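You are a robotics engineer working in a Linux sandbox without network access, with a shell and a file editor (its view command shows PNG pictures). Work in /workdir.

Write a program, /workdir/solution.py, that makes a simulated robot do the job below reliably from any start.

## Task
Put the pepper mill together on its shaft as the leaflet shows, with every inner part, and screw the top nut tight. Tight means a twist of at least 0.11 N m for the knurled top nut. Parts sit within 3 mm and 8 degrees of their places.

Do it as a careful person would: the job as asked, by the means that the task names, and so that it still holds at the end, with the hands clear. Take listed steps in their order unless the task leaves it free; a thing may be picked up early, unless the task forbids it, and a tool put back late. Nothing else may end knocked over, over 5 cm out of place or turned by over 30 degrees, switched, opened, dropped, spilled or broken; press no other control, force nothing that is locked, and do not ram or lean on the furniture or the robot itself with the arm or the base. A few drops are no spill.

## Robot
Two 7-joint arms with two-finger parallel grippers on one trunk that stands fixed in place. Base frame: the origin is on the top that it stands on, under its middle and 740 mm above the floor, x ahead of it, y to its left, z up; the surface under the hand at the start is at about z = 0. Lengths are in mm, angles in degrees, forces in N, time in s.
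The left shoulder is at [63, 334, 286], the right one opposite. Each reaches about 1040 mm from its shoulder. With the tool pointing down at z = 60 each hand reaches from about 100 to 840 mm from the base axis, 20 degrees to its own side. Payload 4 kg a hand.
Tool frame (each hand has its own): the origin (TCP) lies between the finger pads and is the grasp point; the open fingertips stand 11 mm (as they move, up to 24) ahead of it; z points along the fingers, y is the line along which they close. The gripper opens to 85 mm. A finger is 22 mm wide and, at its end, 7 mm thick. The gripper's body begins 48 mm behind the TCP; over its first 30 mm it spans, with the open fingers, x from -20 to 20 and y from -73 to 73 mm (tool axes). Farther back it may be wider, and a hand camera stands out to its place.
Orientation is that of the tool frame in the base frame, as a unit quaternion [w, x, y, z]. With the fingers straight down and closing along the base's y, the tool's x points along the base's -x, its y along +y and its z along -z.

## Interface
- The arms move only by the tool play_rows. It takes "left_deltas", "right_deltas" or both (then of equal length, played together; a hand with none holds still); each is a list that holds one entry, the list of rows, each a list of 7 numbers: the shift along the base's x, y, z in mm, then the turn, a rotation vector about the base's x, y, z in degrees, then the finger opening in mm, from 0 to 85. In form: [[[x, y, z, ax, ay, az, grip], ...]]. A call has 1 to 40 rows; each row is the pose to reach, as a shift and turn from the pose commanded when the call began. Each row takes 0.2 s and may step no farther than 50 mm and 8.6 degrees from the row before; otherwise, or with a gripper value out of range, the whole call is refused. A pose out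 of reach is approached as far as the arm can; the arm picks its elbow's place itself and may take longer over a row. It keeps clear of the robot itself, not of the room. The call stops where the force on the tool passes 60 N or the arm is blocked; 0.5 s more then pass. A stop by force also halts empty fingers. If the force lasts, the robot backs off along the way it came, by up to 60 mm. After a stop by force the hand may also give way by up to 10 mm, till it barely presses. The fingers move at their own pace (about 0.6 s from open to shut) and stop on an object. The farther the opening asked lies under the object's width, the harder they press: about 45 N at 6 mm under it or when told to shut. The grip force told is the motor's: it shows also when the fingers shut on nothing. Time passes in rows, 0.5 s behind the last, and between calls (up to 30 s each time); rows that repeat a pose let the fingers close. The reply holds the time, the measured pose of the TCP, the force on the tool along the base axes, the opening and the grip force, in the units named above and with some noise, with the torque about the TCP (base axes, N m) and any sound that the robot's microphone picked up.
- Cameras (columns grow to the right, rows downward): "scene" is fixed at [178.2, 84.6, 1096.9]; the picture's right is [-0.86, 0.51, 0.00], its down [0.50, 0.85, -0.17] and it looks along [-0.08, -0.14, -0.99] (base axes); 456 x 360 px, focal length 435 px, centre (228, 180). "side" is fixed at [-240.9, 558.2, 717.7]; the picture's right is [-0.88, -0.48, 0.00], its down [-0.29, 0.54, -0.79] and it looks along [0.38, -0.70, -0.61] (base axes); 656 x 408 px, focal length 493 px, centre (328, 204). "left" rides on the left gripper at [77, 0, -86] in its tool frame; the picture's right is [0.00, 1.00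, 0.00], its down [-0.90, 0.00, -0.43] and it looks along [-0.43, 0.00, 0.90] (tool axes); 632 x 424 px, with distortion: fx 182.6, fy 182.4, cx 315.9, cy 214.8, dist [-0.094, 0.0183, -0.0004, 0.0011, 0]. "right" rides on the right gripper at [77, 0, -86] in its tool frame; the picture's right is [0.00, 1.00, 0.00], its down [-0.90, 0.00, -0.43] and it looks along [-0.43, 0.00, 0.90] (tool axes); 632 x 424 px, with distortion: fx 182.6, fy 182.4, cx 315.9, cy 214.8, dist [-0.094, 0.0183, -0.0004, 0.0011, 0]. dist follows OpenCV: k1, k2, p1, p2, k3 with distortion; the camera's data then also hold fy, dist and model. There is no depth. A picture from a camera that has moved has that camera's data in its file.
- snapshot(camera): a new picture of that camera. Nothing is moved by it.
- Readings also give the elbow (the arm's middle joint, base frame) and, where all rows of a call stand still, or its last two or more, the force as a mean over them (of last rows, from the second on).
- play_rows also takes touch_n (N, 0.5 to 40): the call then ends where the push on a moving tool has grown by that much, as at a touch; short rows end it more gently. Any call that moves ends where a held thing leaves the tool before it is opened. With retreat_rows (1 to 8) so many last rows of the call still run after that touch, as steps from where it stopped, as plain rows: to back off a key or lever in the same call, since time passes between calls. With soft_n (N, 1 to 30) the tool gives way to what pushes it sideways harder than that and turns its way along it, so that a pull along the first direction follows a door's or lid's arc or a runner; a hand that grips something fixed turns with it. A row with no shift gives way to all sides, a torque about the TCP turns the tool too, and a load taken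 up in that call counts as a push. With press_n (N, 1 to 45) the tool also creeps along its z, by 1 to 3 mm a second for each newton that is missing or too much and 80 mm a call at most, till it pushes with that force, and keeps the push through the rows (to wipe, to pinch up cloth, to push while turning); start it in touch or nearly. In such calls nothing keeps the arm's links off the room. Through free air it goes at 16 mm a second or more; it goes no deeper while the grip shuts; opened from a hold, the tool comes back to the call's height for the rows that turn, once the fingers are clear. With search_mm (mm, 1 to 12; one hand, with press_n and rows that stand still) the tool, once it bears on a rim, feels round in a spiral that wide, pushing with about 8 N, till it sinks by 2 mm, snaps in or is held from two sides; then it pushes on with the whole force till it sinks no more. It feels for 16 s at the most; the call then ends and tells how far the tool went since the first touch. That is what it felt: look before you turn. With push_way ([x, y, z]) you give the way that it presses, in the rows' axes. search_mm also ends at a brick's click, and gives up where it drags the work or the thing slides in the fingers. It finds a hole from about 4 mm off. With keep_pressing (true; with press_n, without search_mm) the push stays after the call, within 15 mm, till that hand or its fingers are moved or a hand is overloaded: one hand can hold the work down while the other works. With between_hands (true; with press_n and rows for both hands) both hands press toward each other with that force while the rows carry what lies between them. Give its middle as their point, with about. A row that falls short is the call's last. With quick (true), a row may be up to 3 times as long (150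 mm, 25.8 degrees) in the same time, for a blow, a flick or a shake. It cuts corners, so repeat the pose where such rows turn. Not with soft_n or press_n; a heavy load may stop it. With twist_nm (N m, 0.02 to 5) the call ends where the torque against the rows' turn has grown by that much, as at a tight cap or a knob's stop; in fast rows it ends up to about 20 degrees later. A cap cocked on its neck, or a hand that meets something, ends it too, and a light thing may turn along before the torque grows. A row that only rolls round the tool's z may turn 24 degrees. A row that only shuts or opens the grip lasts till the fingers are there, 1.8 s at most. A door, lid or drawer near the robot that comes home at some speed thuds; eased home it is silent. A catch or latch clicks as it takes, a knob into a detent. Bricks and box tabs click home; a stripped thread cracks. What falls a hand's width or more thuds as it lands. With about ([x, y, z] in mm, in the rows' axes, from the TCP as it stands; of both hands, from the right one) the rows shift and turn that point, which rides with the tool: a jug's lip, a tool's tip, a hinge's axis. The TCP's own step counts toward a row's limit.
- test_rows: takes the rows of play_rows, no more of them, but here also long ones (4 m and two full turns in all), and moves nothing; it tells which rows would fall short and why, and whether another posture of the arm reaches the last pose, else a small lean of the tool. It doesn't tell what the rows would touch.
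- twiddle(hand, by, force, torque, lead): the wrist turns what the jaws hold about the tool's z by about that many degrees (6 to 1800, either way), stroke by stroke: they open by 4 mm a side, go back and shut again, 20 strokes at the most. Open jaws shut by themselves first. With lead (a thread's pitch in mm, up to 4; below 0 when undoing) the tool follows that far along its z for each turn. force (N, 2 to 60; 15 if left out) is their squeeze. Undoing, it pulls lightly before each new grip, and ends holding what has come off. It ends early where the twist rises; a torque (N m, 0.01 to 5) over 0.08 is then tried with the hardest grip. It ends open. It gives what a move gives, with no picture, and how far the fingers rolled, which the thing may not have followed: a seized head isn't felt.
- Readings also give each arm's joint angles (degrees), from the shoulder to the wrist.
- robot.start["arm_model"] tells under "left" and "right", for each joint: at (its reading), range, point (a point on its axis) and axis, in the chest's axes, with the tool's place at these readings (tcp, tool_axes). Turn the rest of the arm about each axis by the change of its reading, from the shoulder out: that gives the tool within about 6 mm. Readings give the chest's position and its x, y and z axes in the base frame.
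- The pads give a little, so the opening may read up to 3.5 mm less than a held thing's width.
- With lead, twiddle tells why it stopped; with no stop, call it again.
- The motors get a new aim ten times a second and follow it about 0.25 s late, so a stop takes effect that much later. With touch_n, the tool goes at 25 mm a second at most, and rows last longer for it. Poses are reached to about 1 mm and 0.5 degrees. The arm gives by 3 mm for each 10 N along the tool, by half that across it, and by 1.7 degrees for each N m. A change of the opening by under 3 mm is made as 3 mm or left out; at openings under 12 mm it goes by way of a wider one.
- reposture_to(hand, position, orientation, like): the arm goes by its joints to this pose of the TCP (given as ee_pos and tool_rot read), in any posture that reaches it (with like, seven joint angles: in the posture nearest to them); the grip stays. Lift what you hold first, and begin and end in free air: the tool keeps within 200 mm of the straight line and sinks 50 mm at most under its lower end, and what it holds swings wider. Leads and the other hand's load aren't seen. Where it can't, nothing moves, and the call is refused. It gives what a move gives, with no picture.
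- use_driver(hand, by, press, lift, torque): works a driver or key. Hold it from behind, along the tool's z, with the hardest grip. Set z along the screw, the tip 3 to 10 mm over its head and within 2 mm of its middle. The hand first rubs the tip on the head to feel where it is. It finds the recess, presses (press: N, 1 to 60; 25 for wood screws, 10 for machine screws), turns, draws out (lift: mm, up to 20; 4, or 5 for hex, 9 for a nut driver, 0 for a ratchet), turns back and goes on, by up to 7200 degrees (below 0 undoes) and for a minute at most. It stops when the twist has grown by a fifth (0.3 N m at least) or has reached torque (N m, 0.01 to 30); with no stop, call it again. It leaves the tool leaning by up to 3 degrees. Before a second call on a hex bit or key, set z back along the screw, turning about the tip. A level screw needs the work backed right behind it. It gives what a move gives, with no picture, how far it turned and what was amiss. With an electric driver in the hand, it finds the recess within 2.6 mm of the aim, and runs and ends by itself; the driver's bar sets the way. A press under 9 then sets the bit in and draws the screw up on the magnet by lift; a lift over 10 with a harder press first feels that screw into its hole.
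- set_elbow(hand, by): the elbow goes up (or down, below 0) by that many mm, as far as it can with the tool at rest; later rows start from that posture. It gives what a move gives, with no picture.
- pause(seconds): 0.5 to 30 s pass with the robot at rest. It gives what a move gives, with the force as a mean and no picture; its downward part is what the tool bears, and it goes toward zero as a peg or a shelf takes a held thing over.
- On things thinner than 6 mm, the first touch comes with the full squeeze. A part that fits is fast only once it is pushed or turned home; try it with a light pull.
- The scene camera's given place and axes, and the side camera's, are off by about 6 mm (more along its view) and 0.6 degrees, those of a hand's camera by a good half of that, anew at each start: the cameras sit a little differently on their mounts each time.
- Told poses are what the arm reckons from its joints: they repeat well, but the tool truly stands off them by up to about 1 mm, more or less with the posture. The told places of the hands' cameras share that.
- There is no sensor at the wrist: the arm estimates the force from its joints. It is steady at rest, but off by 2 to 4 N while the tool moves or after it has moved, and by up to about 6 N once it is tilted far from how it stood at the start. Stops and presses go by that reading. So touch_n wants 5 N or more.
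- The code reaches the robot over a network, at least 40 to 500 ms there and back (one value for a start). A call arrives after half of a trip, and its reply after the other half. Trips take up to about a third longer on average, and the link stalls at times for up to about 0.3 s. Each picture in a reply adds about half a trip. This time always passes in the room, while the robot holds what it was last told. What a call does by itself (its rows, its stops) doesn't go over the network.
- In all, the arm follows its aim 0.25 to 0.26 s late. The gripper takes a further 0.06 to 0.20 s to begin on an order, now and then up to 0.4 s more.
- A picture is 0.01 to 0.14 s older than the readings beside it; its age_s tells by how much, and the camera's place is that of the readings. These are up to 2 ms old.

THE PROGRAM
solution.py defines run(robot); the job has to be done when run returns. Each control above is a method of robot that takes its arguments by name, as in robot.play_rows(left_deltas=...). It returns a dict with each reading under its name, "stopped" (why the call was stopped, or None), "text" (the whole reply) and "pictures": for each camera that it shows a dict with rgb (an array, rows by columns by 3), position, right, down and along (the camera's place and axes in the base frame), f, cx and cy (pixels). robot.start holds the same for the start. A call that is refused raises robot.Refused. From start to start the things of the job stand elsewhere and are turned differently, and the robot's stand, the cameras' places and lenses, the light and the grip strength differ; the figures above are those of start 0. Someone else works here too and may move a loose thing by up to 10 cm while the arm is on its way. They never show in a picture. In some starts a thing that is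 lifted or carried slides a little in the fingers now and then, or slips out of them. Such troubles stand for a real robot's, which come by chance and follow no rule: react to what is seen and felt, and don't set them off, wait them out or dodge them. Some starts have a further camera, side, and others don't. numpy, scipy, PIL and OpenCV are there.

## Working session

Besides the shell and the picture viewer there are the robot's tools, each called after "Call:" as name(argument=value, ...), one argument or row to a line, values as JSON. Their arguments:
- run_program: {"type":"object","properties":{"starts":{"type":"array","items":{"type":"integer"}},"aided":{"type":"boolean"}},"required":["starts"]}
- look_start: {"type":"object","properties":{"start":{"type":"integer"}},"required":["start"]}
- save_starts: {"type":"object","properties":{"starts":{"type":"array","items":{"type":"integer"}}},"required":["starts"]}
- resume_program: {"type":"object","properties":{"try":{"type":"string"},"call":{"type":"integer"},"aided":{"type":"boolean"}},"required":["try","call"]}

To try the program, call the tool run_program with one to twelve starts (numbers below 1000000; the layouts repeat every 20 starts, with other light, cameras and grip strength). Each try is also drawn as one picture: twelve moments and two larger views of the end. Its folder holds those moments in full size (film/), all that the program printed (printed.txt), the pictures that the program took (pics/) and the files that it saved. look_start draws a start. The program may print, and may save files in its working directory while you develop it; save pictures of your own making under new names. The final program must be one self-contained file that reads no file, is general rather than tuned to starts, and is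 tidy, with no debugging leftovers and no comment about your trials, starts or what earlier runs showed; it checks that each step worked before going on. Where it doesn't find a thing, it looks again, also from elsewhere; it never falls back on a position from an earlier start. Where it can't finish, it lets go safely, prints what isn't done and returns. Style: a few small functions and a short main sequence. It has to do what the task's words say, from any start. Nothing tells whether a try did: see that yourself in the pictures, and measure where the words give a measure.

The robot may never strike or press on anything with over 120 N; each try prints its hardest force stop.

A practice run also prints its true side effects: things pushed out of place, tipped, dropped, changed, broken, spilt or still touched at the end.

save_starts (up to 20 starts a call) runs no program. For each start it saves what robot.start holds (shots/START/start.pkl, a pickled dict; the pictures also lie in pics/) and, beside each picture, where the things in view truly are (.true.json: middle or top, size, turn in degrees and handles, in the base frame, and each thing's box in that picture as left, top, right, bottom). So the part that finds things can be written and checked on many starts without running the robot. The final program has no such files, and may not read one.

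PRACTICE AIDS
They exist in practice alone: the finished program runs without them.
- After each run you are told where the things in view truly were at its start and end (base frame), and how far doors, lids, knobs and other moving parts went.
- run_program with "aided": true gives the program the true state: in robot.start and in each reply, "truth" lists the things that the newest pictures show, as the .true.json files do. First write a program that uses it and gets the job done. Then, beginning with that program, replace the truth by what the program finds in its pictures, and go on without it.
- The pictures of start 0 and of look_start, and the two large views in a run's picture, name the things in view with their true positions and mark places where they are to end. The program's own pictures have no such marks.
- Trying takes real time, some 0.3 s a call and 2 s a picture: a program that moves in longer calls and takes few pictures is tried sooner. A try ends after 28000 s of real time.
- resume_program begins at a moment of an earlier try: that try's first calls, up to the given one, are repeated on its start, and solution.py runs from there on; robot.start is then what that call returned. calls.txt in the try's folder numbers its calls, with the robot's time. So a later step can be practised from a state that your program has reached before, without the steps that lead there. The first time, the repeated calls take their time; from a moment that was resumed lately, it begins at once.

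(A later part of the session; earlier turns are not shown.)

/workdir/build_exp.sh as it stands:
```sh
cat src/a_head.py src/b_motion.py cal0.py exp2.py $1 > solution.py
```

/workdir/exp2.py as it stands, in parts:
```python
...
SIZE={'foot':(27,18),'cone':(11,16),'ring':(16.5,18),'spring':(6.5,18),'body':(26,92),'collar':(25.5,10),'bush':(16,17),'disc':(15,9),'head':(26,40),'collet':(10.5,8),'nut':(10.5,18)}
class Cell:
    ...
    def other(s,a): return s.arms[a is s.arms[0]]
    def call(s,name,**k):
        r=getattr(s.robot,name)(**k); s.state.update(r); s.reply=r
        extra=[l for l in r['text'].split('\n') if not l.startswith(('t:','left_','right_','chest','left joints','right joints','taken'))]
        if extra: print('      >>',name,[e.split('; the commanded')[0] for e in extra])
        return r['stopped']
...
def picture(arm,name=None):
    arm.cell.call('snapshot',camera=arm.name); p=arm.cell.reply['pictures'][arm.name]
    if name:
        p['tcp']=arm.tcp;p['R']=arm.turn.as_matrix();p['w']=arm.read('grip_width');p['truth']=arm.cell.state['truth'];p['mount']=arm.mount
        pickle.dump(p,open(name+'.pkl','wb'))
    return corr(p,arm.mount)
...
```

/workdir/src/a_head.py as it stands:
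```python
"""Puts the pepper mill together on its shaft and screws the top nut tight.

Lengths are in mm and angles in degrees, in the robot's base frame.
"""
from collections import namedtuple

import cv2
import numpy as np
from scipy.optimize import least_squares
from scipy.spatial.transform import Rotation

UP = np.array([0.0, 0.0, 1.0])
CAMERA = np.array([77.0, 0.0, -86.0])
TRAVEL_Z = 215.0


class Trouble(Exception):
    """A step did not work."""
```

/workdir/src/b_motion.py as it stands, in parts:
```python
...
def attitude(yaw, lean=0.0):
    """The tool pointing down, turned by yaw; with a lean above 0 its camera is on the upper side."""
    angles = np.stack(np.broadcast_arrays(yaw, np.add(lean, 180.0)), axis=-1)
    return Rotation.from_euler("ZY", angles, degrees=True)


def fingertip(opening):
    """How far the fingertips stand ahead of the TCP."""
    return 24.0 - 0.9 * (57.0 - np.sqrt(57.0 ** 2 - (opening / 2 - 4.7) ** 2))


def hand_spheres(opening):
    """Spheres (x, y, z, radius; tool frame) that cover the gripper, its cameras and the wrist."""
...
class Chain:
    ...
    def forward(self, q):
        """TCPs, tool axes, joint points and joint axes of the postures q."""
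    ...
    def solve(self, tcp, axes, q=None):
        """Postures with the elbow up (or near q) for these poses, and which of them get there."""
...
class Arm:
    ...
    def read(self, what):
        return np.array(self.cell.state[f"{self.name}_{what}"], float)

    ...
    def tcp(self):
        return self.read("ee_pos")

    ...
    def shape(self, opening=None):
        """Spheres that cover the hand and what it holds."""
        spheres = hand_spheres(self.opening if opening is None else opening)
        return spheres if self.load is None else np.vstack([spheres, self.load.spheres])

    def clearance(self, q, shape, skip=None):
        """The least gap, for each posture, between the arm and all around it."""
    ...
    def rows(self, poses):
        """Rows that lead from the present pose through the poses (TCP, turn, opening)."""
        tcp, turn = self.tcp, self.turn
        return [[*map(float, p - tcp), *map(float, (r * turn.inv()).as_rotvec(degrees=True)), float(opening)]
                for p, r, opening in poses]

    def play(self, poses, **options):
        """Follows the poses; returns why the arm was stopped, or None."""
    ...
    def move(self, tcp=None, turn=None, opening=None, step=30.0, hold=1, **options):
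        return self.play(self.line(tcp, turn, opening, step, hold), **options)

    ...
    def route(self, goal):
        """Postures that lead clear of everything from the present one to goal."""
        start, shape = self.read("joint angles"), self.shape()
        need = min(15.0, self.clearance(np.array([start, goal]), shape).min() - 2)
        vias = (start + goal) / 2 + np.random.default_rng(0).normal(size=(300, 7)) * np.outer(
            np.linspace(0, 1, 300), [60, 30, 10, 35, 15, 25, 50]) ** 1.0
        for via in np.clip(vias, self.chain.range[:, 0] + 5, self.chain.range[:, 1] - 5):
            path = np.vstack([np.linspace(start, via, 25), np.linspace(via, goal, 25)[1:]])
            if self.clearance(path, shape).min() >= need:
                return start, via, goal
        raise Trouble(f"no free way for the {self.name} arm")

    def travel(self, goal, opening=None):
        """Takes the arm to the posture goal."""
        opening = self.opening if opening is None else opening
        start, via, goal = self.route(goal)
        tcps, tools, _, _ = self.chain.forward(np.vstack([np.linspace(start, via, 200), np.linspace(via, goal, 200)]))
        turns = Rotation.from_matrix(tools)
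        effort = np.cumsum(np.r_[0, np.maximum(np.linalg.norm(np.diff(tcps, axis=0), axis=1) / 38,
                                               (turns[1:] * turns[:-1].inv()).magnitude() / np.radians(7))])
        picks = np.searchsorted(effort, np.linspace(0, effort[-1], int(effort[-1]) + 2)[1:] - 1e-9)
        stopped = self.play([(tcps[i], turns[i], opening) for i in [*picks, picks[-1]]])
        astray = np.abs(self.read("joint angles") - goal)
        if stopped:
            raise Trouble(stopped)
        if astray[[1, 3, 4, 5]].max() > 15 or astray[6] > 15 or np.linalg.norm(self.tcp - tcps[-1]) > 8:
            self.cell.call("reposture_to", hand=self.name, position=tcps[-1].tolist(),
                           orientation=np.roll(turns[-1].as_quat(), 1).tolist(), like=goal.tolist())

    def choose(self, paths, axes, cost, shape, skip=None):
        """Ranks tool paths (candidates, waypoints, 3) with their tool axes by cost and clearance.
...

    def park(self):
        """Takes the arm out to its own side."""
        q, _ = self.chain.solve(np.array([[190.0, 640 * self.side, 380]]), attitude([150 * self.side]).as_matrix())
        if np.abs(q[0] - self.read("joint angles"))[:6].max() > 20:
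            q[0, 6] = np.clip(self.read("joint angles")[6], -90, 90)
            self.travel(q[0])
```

```bash
cd /workdir; cut -c1-150 runs/009_start18/printed.txt | uniq | grep -v "foot \[26" | head -75; tail -2 runs/009_start18/calls.txt
```

```text
mount left [ 0.77  0.18 -2.79 -0.5   0.06  0.21] 22 0.0693358278297751
mount right [ 0.25  0.98  3.47 -0.44  0.07 -0.47] 23 0.06473682442938176
pick cone right 300.0 12.8
   seen [183.4 147.7  16. ] 2.8 truth [183. 147.   0.]
   width 21.6 25.7 [183.  147.7  24.8] [-0.9  0.8  0.6]
      >> play_rows ['stopped in row 5 (right hand): the held thing left the tool']
      truth grinding cone [184.0, 159.0, 11.0] 174.0 90 [-3.0, 25.0]
pick cone right 300.0 12.5
   seen [185.4 163.7  16. ] 2.0 truth [184. 159.   0.]
   width 23.8 37.7 [185.2 163.9  25.9] [ 0.4  1.5 -0.4]
      truth grinding cone [186.0, 156.0, 200.0] 175.0 100 [187.0, 213.0]
   tip [266.51  93.28 159.  ] 4.0 [265.71  94.31  18.  ]
   over [265.9  93.8 187.3] [-1.4 -1.  -0.5]
      >> play_rows ['stopped in row 4 (right hand): the force on the tool changed by as much as was asked']
   down [265.9  94.3 184. ] bottom 158.8 [-1.3  0.2 -0.5]
      truth grinding cone [269.0, 93.0, 169.0] -162.0 100 [156.0, 182.0]
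      truth grinding cone [111.0, -366.0, 11.0] -113.0 90 [-4.0, 27.0]
pick ring right 345.0 8.3
   seen [196.   20.7  18. ] 3.4 truth [195.  20.   0.]
   width 33.5 33.8 [195.3  21.   30.1] [-0.9  0.9  1.4]
      truth grinding ring [195.0, 20.0, 194.0] -148.0 0 [185.0, 203.0]
   tip [265.47  93.19 159.  ] 2.7 [265.71  94.31  18.  ]
   over [265.8  94.5 191.8] [0.3 2.9 0.2]
   down [265.9  94.3 113.8] bottom 83.9 [-2.1  1.3  0.8]
      truth grinding ring [265.0, 94.0, 93.0] -148.0 0 [84.0, 102.0]
      truth grinding ring [260.0, 93.0, 19.0] -155.0 0 [10.0, 28.0]
pick spring right 345.0 9.0
   seen [236.7 159.8  18. ] 3.2 truth [237. 159.   0.]
   width 13.3 31.9 [236.3 159.5  31.5] [-1.3  1.1 -0.5]
      truth mill spring [237.0, 159.0, 193.0] -163.0 0 [184.0, 202.0]
   tip [264.69  95.72 159.  ] 2.1 [265.71  94.31  18.  ]
   over [265.9  94.3 193. ] [-1.1  1.8  0.9]
      >> play_rows ['stopped in row 4 (right hand): the force on the tool changed by as much as was asked']
   down [266.1  93.7 190.6] bottom 159.6 [-1.9  2.   1.4]
      truth mill spring [266.0, 93.0, 168.0] -179.0 0 [159.0, 177.0]
      >> play_rows ['heard: thud']
      truth mill spring [442.0, 141.0, 7.0] 134.0 90 [-2.0, 16.0]
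pick body left 135.0 4.1
   seen [128.3 -61.4  92. ] 2.5 truth [127. -62.   0.]
   width 33.1 33.7 [128.6 -61.4 102. ] [ 0.4 -0.4 -0.4]
      truth mill body [126.0, -62.0, 177.0] 135.0 1 [130.0, 223.0]
   tip [264.41  95.67 159.  ] 1.3 [266.55  94.04  18.  ]
   over [266.3  93.8 263.8] [-0.1 -0.6 -0.9]
      >> play_rows ['stopped in row 8 (left hand): the force on the tool changed by as much as was asked']
   down [266.9  93.5 129.4] bottom 27.5 [-0.3  0.3  0.6]
      truth mill body [265.0, 94.0, 74.0] 150.0 1 [27.0, 121.0]
      truth mill body [267.0, 95.0, 73.0] 150.0 3 [25.0, 121.0]
pick collar right 30.0 11.4
   seen [ 96.6 192.5  10. ] 2.8 truth [ 96. 192.   0.]
   width 51.8 34.2 [ 96.5 192.7  22.4] [-1.3  1.5  0.1]
      truth maple collar [95.0, 191.0, 198.0] 153.0 0 [193.0, 203.0]
   tip [264.76  93.51 159.  ] 2.9 [265.71  94.31  18.  ]
   over [266.2  93.7 184.6] [0.3 1.5 0. ]
      >> play_rows ['stopped in row 17 (right hand): the force on the tool changed by as much as was asked']
   down [266.   95.  140.1] bottom 118.1 [-1.1 -0.2  1. ]
      truth maple collar [265.0, 95.0, 123.0] 123.0 3 [116.0, 130.0]
      truth maple collar [265.0, 95.0, 119.0] 118.0 25 [101.0, 138.0]
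pick bush left 150.0 8.8
   seen [ 177.1 -278.7   17. ] 3.5 truth [ 176. -279.    0.]
   width 32.0 30.8 [ 177.2 -278.7   31.6] [-0.7 -1.   0.3]
      truth guide bush [175.0, -278.0, 192.0] 118.0 0 [183.0, 200.0]
   tip [267.58  93.27 159.  ] 2.6 [266.55  94.04  18.  ]
   over [266.9  93.7 192.9] [-0.6  0.   0.3]
      >> play_rows ['stopped in row 3 (left hand): the force on the tool changed by as much as was asked']
   down [267.2  93.6 190.7] bottom 159.7 [-0.1 -0.2  1.7]
      truth guide bush [266.0, 93.0, 167.0] -152.0 1 [159.0, 176.0]
      >> play_rows ['heard: thud']
      truth guide bush [443.0, 238.0, 9.0] 3.0 180 [0.0, 17.0]
pick disc right 0.0 12.7
   seen [413.  247.3   9. ] 1.1 truth [415. 246.   0.]
   width 29.5 25.4 [413.5 247.7  24.2] [-2.6 -0.3  0.2]
      truth drive disc [416.0, 245.0, 196.0] -37.0 0 [191.0, 200.0]
   tip [265.25  93.12 159.  ] 2.5 [265.71  94.31  18.  ]
   over [266.2  94.1 186. ] [-1.1  1.5 -0.2]
      >> play_rows ['stopped in row 4 (right hand): the force on the tool changed by as much as was asked']
295 483.7 s play_rows
296 489.8 s play_rows
```

```bash
cd /workdir
python3 - <<'E'
s=open('src/b_motion.py').read()
a=s.index('    def park(self):')
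s=s[:a]+'''    def park(self):
        """Takes the arm out to its own side."""
        q, _ = self.chain.solve(np.array([[150.0, 780 * self.side, 400]]), attitude([150 * self.side]).as_matrix())
        if self.tcp[1] * self.side < 700:
            q[0, 6] = np.clip(self.read("joint angles")[6], -90, 90)
            self.travel(q[0])

    def hover(self, point, height, yaw=None):
        """Takes the camera to that height straight over the point; tells whether it could."""
        yaws = np.arange(0.0, 360.0, 15.0)
        turns = attitude(yaws)
        paths = (np.r_[point[:2], height] - turns.apply(CAMERA))[:, None]
        cost = np.zeros(len(yaws)) if yaw is None else np.abs((yaws - yaw + 180) % 360 - 180) / 5
        self.cell.other(self).park()
        ways = self.choose(paths, turns.as_matrix(), cost, self.shape())
        if ways:
            self.travel(ways[0][2])
        return bool(ways)

'''
s=s.replace('''        need = min(15.0, self.clearance(np.array([start, goal]), shape).min() - 2)
''','''        ends = np.array([start, goal])
        need = min(15.0, self.clearance(ends, shape).min() - 2)
        floor = self.chain.forward(ends)[0][:, 2].min() - 15
''').replace("if self.clearance(path, shape).min() >= need:","if self.chain.forward(path)[0][:, 2].min() > floor and self.clearance(path, shape).min() >= need:").replace(" ** 1.0","")
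s=s.replace('''        stopped = self.play([(tcps[i], turns[i], opening) for i in [*picks, picks[-1]]])''','''        stopped = self.play([(tcps[i], turns[i], opening) for i in [*picks, picks[-1], picks[-1]]])''')
open('src/b_motion.py','w').write(s)
E
cat > e6.py <<'E'
GRIP={'foot':(6,118),'cone':(22,1.5),'ring':(33,7),'spring':(13,7),'body':(33,79),'collar':(51,1.5),'bush':(32,8),'disc':(30,1.5),'head':(52,10),'collet':(21,1.5),'nut':(21,2)}
SURVEY=[((300,70),300,180),((135,20),340,0),((10,135),300,60),((180,210),350,270),((300,300),300,90),((200,450),320,150)]
def grips(n,P):
    d,tz=GRIP[n]; yaws,leans=[g.ravel() for g in np.meshgrid(np.arange(0,360,15.),[0,15,-15,30,-30,45,-45.])]
    R=attitude(yaws,leans); tip=fingertip(d); l=np.radians(leans)
    at=np.c_[-np.clip(leans*.35,-9,9),0*l,0*l+tip-1]
    T=P-R.apply(at); T[:,2]=tz+11*abs(np.sin(l))+tip*np.cos(l)
    ax=R.as_matrix(); back=T-70*ax[:,:,2]; top=back.copy(); top[:,2]=np.maximum(215,T[:,2]+90)
    return np.stack([top,(top+back)/2,back,T-45*ax[:,:,2],T-22*ax[:,:,2],T],1),R,yaws,leans
def run(robot):
    c=Cell(robot)
    for k in('scene','side','left','right'):
        if k in robot.start['pictures']: pickle.dump(dict(robot.start['pictures'][k],truth=robot.start['truth']),open(f'start_{k}.pkl','wb'))
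    if not hasattr(c,'leaflet'): c.leaflet=(-170,0,180)
    for a in c.arms:
        a.move(np.array([min(a.tcp[0],380),a.tcp[1],max(a.tcp[2],340)]))
    for a in sorted(c.arms,key=lambda a:-a.side*a.tcp[1]): a.park()
    c.call('snapshot',camera='scene'); pickle.dump(dict(c.reply['pictures']['scene'],truth=c.state['truth']),open('parked_scene.pkl','wb'))
    def upd():
        for t in c.state['truth']:
            n=t['name'].split()[-1]
            if n in SIZE:
                if n in c.pos and np.linalg.norm(c.pos[n][:2]-t['centre'][:2])>2: print('MOVED',n,c.pos[n],t['centre'],c.state['t'])
                c.pos[n]=np.array([*t['centre'][:2],0.])
    for a in c.arms:
        for k,((x,y),h,yaw) in enumerate(SURVEY):
            ok=a.hover(np.array([x,y*a.side]),h,yaw*a.side)
            if ok: picture(a,f'sv_{a.name}{k}'); upd()
            else: print('no view',a.name,k)
    for n in sorted(c.pos,key=lambda n:c.pos[n][1]):
        paths,R,yaws,leans=grips(n,c.pos[n]); op=min(85,GRIP[n][0]+16); best=[]
        for a in c.arms:
            b=c.other(a); keep=c.state[b.name+'_joint angles']
            c.state[b.name+'_joint angles']=b.chain.solve(np.array([[150.0, 780 * b.side, 400]]), attitude([150 * b.side]).as_matrix())[0][0]
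            best+=[(sc+(3 if b.tcp[1]*b.side<700 else 0),i,q,a) for sc,i,q in a.choose(paths,R.as_matrix(),np.where(leans==0,0,20+abs(leans)*.3+5*(leans<0)),hand_spheres(op),n)]
            c.state[b.name+'_joint angles']=keep
        if not best: print('NO GRIP',n,c.pos[n]); continue
        sc,i,q,a=min(best,key=lambda b:b[0]); c.other(a).park(); a.travel(q,op)
        poses=[(p,R[i],op) for p in paths[i,1:]]
        r=robot.test_rows(**{a.name+'_deltas':[a.rows(poses)]})['text']
        print(n,c.pos[n][:2],a.name,yaws[i],leans[i],round(sc,1),len(best),'' if r.startswith('every') else r)
        picture(a,'hi_'+n); was=c.pos[n].copy(); upd()
        if np.linalg.norm(was-c.pos[n])<3 and r.startswith('every'):
            a.move(paths[i,2],R[i]); a.move(paths[i,3],R[i],hold=2); picture(a,'lo_'+n); upd(); a.move(paths[i,2],R[i]); a.move(paths[i,0],R[i])
        if n=='foot':
            for k,h in enumerate((330,290)):
                if a.hover(c.pos[n],h): picture(a,f'axis{k}')
E
sh build_exp.sh e6.py
```

```text
(no output)
```

Call:
run_program(
  starts=[16,8,14,3],
  aided=true,
)

```text
start 16: the program crashed; ended at 157 s after 69 calls; force stops 0; side effects: none; picture: runs/010_start16/film.png
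truly, at the start (base frame, mm): pepper mill foot middle [163.0, 3.0, 80.0], turned -48.0 degrees; grinding cone middle [-76.0, 37.0, 8.0], turned -169.0 degrees; grinding ring middle [-6.0, 247.0, 9.0], turned 30.0 degrees; mill body middle [236.0, 259.0, 46.0], turned 34.0 degrees; maple collar middle [109.0, -166.0, 5.0], turned -134.0 degrees; guide bush middle [172.0, 158.0, 9.0], turned -108.0 degrees; drive disc middle [-58.0, 97.0, 5.0], turned -92.0 degrees; mill head middle [24.0, 90.0, 20.0], turned -171.0 degrees; brass collet middle [214.0, 352.0, 4.0], turned -155.0 degrees; knurled top nut middle [163.0, 328.0, 9.0], turned 13.0 degrees
truly, at the end (base frame, mm): pepper mill foot middle [163.0, 3.0, 80.0], turned -48.0 degrees; grinding cone middle [-76.0, 37.0, 8.0], turned -169.0 degrees; grinding ring middle [-6.0, 247.0, 9.0], turned 30.0 degrees; mill spring middle [20.0, 158.0, 9.0], turned 150.0 degrees; mill body middle [236.0, 259.0, 46.0], turned 34.0 degrees; maple collar middle [109.0, -166.0, 5.0], turned -134.0 degrees; guide bush middle [172.0, 158.0, 9.0], turned -108.0 degrees; drive disc middle [-58.0, 97.0, 5.0], turned -92.0 degrees; mill head middle [24.0, 90.0, 20.0], turned -171.0 degrees; brass collet middle [214.0, 352.0, 4.0], turned -155.0 degrees; knurled top nut middle [163.0, 328.0, 9.0], turned 13.0 degrees; leaflet middle [-255.0, 90.0, 133.0], turned 85.0 degrees; basket dish middle [60.0, -715.0, 9.0], turned 90.0 degrees; walnut spindle middle [-10.0, -555.0, 57.0], turned -90.0 degrees
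collar [ 109. -166.] left 330.0 0.0 15.3 83 
foot [163.   3.] left 45.0 0.0 2.9 195 
cone [-76.  37.] left 300.0 -45.0 58.3 7 
Traceback (most recent call last):
  File "solution.py", line 374, in run
    sc,i,q,a=min(best,key=lambda b:b[0]); c.other(a).park(); a.travel(q,op)
                                          ~~~~~~~~~~~~~~~^^
  File "solution.py", line 244, in park
    self.travel(q[0])
    ~~~~~~~~~~~^^^^^^
  File "solution.py", line 202, in travel
    start, via, goal = self.route(goal)
                       ~~~~~~~~~~^^^^^^
  File "solution.py", line 197, in route
    raise Trouble(f"no free way for the {self.name} arm")
<run_path>.Trouble: no free way for the left arm

start 8: the program ran to its end; ended at 231 s after 136 calls; force stops 0; side effects: none; picture: runs/010_start8/film.png
truly, at the start (base frame, mm): pepper mill foot middle [192.0, -182.0, 80.0], turned 111.0 degrees; grinding cone middle [98.0, 409.0, 8.0], turned 141.0 degrees; grinding ring middle [203.0, -51.0, 9.0], turned 84.0 degrees; mill spring middle [154.0, 53.0, 9.0], turned 92.0 degrees; mill body middle [307.0, -48.0, 46.0], turned -162.0 degrees; maple collar middle [264.0, 71.0, 5.0], turned 10.0 degrees; guide bush middle [222.0, -253.0, 9.0], turned 153.0 degrees; drive disc middle [233.0, 153.0, 5.0], turned -131.0 degrees; mill head middle [104.0, 115.0, 20.0], turned 82.0 degrees; brass collet middle [100.0, -186.0, 4.0], turned 95.0 degrees; knurled top nut middle [100.0, -254.0, 9.0], turned 49.0 degrees; leaflet middle [500.0, -37.0, 133.0], turned -91.0 degrees; blackwood handle middle [300.0, -690.0, 40.0], turned 90.0 degrees; purpleheart handle middle [300.0, -780.0, 40.0], turned 90.0 degrees; padauk handle middle [210.0, -690.0, 40.0],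 turned 90.0 degrees; boxwood handle middle [210.0, -780.0, 40.0], turned 90.0 degrees
truly, at the end (base frame, mm): pepper mill foot middle [192.0, -182.0, 80.0], turned 111.0 degrees; grinding cone middle [98.0, 409.0, 8.0], turned 141.0 degrees; grinding ring middle [203.0, -51.0, 9.0], turned 84.0 degrees; mill spring middle [154.0, 53.0, 9.0], turned 92.0 degrees; mill body middle [307.0, -48.0, 46.0], turned -162.0 degrees; maple collar middle [264.0, 71.0, 5.0], turned 10.0 degrees; guide bush middle [222.0, -253.0, 9.0], turned 153.0 degrees; drive disc middle [233.0, 153.0, 5.0], turned -131.0 degrees; mill head middle [104.0, 115.0, 20.0], turned 82.0 degrees; brass collet middle [100.0, -186.0, 4.0], turned 95.0 degrees; knurled top nut middle [100.0, -254.0, 9.0], turned 49.0 degrees; acorn finial middle [140.0, 535.0, 12.0], turned 90.0 degrees; acorn finial middle [70.0, 535.0, 12.0], turned 90.0 degrees; walnut spindle middle [260.0, 555.0, 57.0], turned 90.0 degrees; acorn finial middle [140.0, 590.0, 12.0], turned 90.0 degrees; acorn finial middle [70.0, 590.0, 12.0], turned 90.0 degrees
nut [ 100. -254.] left 90.0 45.0 49.2 11 
bush [ 222. -253.] left 150.0 0.0 8.8 72 
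collet [ 100. -186.] left 120.0 0.0 13.0 46 
foot [ 192. -182.] left 135.0 0.0 2.0 152 
ring [203. -51.] left 120.0 0.0 8.5 129 
body [307. -48.] left 135.0 0.0 1.8 229 
spring [154.  53.] left 105.0 0.0 9.3 143 
collar [264.  71.] left 135.0 0.0 10.8 173 
head [104. 115.] right 30.0 0.0 11.2 100 
disc [233. 153.] right 15.0 0.0 12.3 133 
cone [ 98. 409.] left 240.0 -45.0 53.7 11

start 14: the program ran to its end; ended at 244 s after 137 calls; force stops 0; side effects: none; picture: runs/010_start14/film.png
truly, at the start (base frame, mm): pepper mill foot middle [95.0, -160.0, 80.0], turned -22.0 degrees; grinding cone middle [315.0, 284.0, 8.0], turned -170.0 degrees; grinding ring middle [220.0, 198.0, 9.0], turned -136.0 degrees; mill spring middle [72.0, -16.0, 9.0], turned 39.0 degrees; mill body middle [387.0, -278.0, 46.0], turned 158.0 degrees; maple collar middle [241.0, 314.0, 5.0], turned -112.0 degrees; guide bush middle [209.0, -253.0, 9.0], turned -23.0 degrees; drive disc middle [189.0, -10.0, 5.0], turned -171.0 degrees; mill head middle [271.0, -59.0, 20.0], turned 106.0 degrees; brass collet middle [308.0, -140.0, 4.0], turned -83.0 degrees; knurled top nut middle [241.0, -136.0, 9.0], turned 11.0 degrees; leaflet middle [508.0, 65.0, 133.0], turned -98.0 degrees; blackwood handle middle [300.0, -690.0, 40.0], turned 90.0 degrees; purpleheart handle middle [300.0, -780.0, 40.0], turned 90.0 degrees; padauk handle middle [210.0, -690.0, 40.0], turned 90.0 degrees; boxwood handle middle [210.0, -780.0, 40.0], turned 90.0 degrees
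truly, at the end (base frame, mm): pepper mill foot middle [95.0, -160.0, 80.0], turned -22.0 degrees; grinding cone middle [315.0, 284.0, 8.0], turned -170.0 degrees; grinding ring middle [220.0, 198.0, 9.0], turned -136.0 degrees; mill spring middle [72.0, -16.0, 9.0], turned 39.0 degrees; mill body middle [387.0, -278.0, 46.0], turned 158.0 degrees; maple collar middle [241.0, 314.0, 5.0], turned -112.0 degrees; guide bush middle [209.0, -253.0, 9.0], turned -23.0 degrees; drive disc middle [189.0, -10.0, 5.0], turned -171.0 degrees; mill head middle [271.0, -59.0, 20.0], turned 106.0 degrees; brass collet middle [308.0, -140.0, 4.0], turned -83.0 degrees; knurled top nut middle [241.0, -136.0, 9.0], turned 11.0 degrees; walnut spindle middle [260.0, 555.0, 57.0], turned 90.0 degrees; acorn finial middle [140.0, 535.0, 12.0], turned 90.0 degrees; walnut spindle middle [260.0, 605.0, 57.0], turned 90.0 degrees; acorn finial middle [70.0, 535.0, 12.0], turned 90.0 degrees; acorn finial middle [140.0, 590.0, 12.0], turned 90.0 degrees
body [ 387. -278.] right 300.0 0.0 2.4 186 
bush [ 209. -253.] left 345.0 0.0 12.4 101 
foot [  95. -160.] left 330.0 0.0 7.3 120 
collet [ 308. -140.] left 15.0 0.0 12.9 158 
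nut [ 241. -136.] left 0.0 0.0 12.3 156 
head [271. -59.] left 0.0 0.0 6.8 206 
spring [ 72. -16.] left 165.0 -45.0 53.1 20 
disc [189. -10.] left 135.0 0.0 12.5 166 
ring [220. 198.] right 15.0 0.0 12.8 129 
cone [315. 284.] right 330.0 0.0 13.1 149 
collar [241. 314.] right 345.0 0.0 10.8 96

start 3: the program crashed; ended at 109 s after 38 calls; force stops 1, the hardest at 64 N; side effects: none; picture: runs/010_start3/film.png
truly, at the start (base frame, mm): pepper mill foot middle [308.0, -213.0, 80.0], turned -57.0 degrees; grinding cone middle [247.0, 93.0, 8.0], turned 99.0 degrees; grinding ring middle [48.0, 187.0, 9.0], turned -153.0 degrees; mill spring middle [94.0, 246.0, 9.0], turned 153.0 degrees; mill body middle [198.0, -134.0, 46.0], turned 170.0 degrees; maple collar middle [153.0, 358.0, 5.0], turned 148.0 degrees; guide bush middle [281.0, -290.0, 9.0], turned -8.0 degrees; drive disc middle [309.0, -85.0, 5.0], turned 24.0 degrees; mill head middle [94.0, -16.0, 20.0], turned -26.0 degrees; brass collet middle [134.0, -282.0, 4.0], turned -128.0 degrees; knurled top nut middle [81.0, -163.0, 9.0], turned 60.0 degrees; leaflet middle [486.0, -48.0, 133.0], turned -97.0 degrees; blackwood handle middle [300.0, -690.0, 40.0], turned 90.0 degrees; purpleheart handle middle [300.0, -780.0, 40.0], turned 90.0 degrees; padauk handle middle [210.0, -690.0, 40.0], turned 90.0 degrees; boxwood handle middle [210.0, -780.0, 40.0], turned 90.0 degrees
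truly, at the end (base frame, mm): pepper mill foot middle [308.0, -213.0, 80.0], turned -57.0 degrees; grinding cone middle [247.0, 93.0, 8.0], turned 99.0 degrees; grinding ring middle [48.0, 187.0, 9.0], turned -153.0 degrees; mill spring middle [94.0, 246.0, 9.0], turned 153.0 degrees; mill body middle [198.0, -134.0, 46.0], turned 170.0 degrees; maple collar middle [153.0, 358.0, 5.0], turned 148.0 degrees; guide bush middle [281.0, -290.0, 9.0], turned -8.0 degrees; drive disc middle [309.0, -85.0, 5.0], turned 24.0 degrees; mill head middle [94.0, -16.0, 20.0], turned -26.0 degrees; brass collet middle [134.0, -282.0, 4.0], turned -128.0 degrees; knurled top nut middle [81.0, -163.0, 9.0], turned 60.0 degrees; boxwood handle middle [210.0, -780.0, 40.0], turned 90.0 degrees; padauk handle middle [210.0, -690.0, 40.0], turned 90.0 degrees; purpleheart handle middle [300.0, -780.0, 40.0], turned 90.0 degrees; blackwood handle middle [300.0, -690.0, 40.0], turned 90.0 degrees
      >> play_rows ['stops so far: 1, the hardest at 64 N', 'stopped in row 24 (left hand): the force on the tool passed its limit at 64 N (the readings are from after the stop)']
Traceback (most recent call last):
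  File "solution.py", line 374, in run
    sc,i,q,a=min(best,key=lambda b:b[0]); c.other(a).park(); a.travel(q,op)
                                                             ~~~~~~~~^^^^^^
  File "solution.py", line 211, in travel
    raise Trouble(stopped)
<run_path>.Trouble: stopped in row 24 (left hand): the force on the tool passed its limit at 64 N (the readings are from after the stop); the commanded pose is now the measured one
```

```bash
cd /workdir; ls runs
```

```text
002_start1
003_start1
004_start18
005_start18
006_start18
007_start12
008_start12
009_start18
010_start14
010_start16
010_start3
010_start8
```

```bash
cd /workdir && ls && cat build_exp.sh && wc -l src/* *.py
```

```text
build_exp.sh
cal0.py
e3.py
e4.py
e5.py
e6.py
exp1.py
exp2.py
kin0.py
lib0.py
mont.py
pics
runs
shots
solution.py
src
start0
t.py
tr.py
v
vis.py
cat src/a_head.py src/b_motion.py cal0.py exp2.py $1 > solution.py
   19 src/a_head.py
  238 src/b_motion.py
   30 cal0.py
   37 e3.py
   50 e4.py
   19 e5.py
   47 e6.py
    7 exp1.py
   49 exp2.py
   30 kin0.py
   34 lib0.py
   16 mont.py
  383 solution.py
   80 t.py
   13 tr.py
   20 vis.py
 1072 total
```

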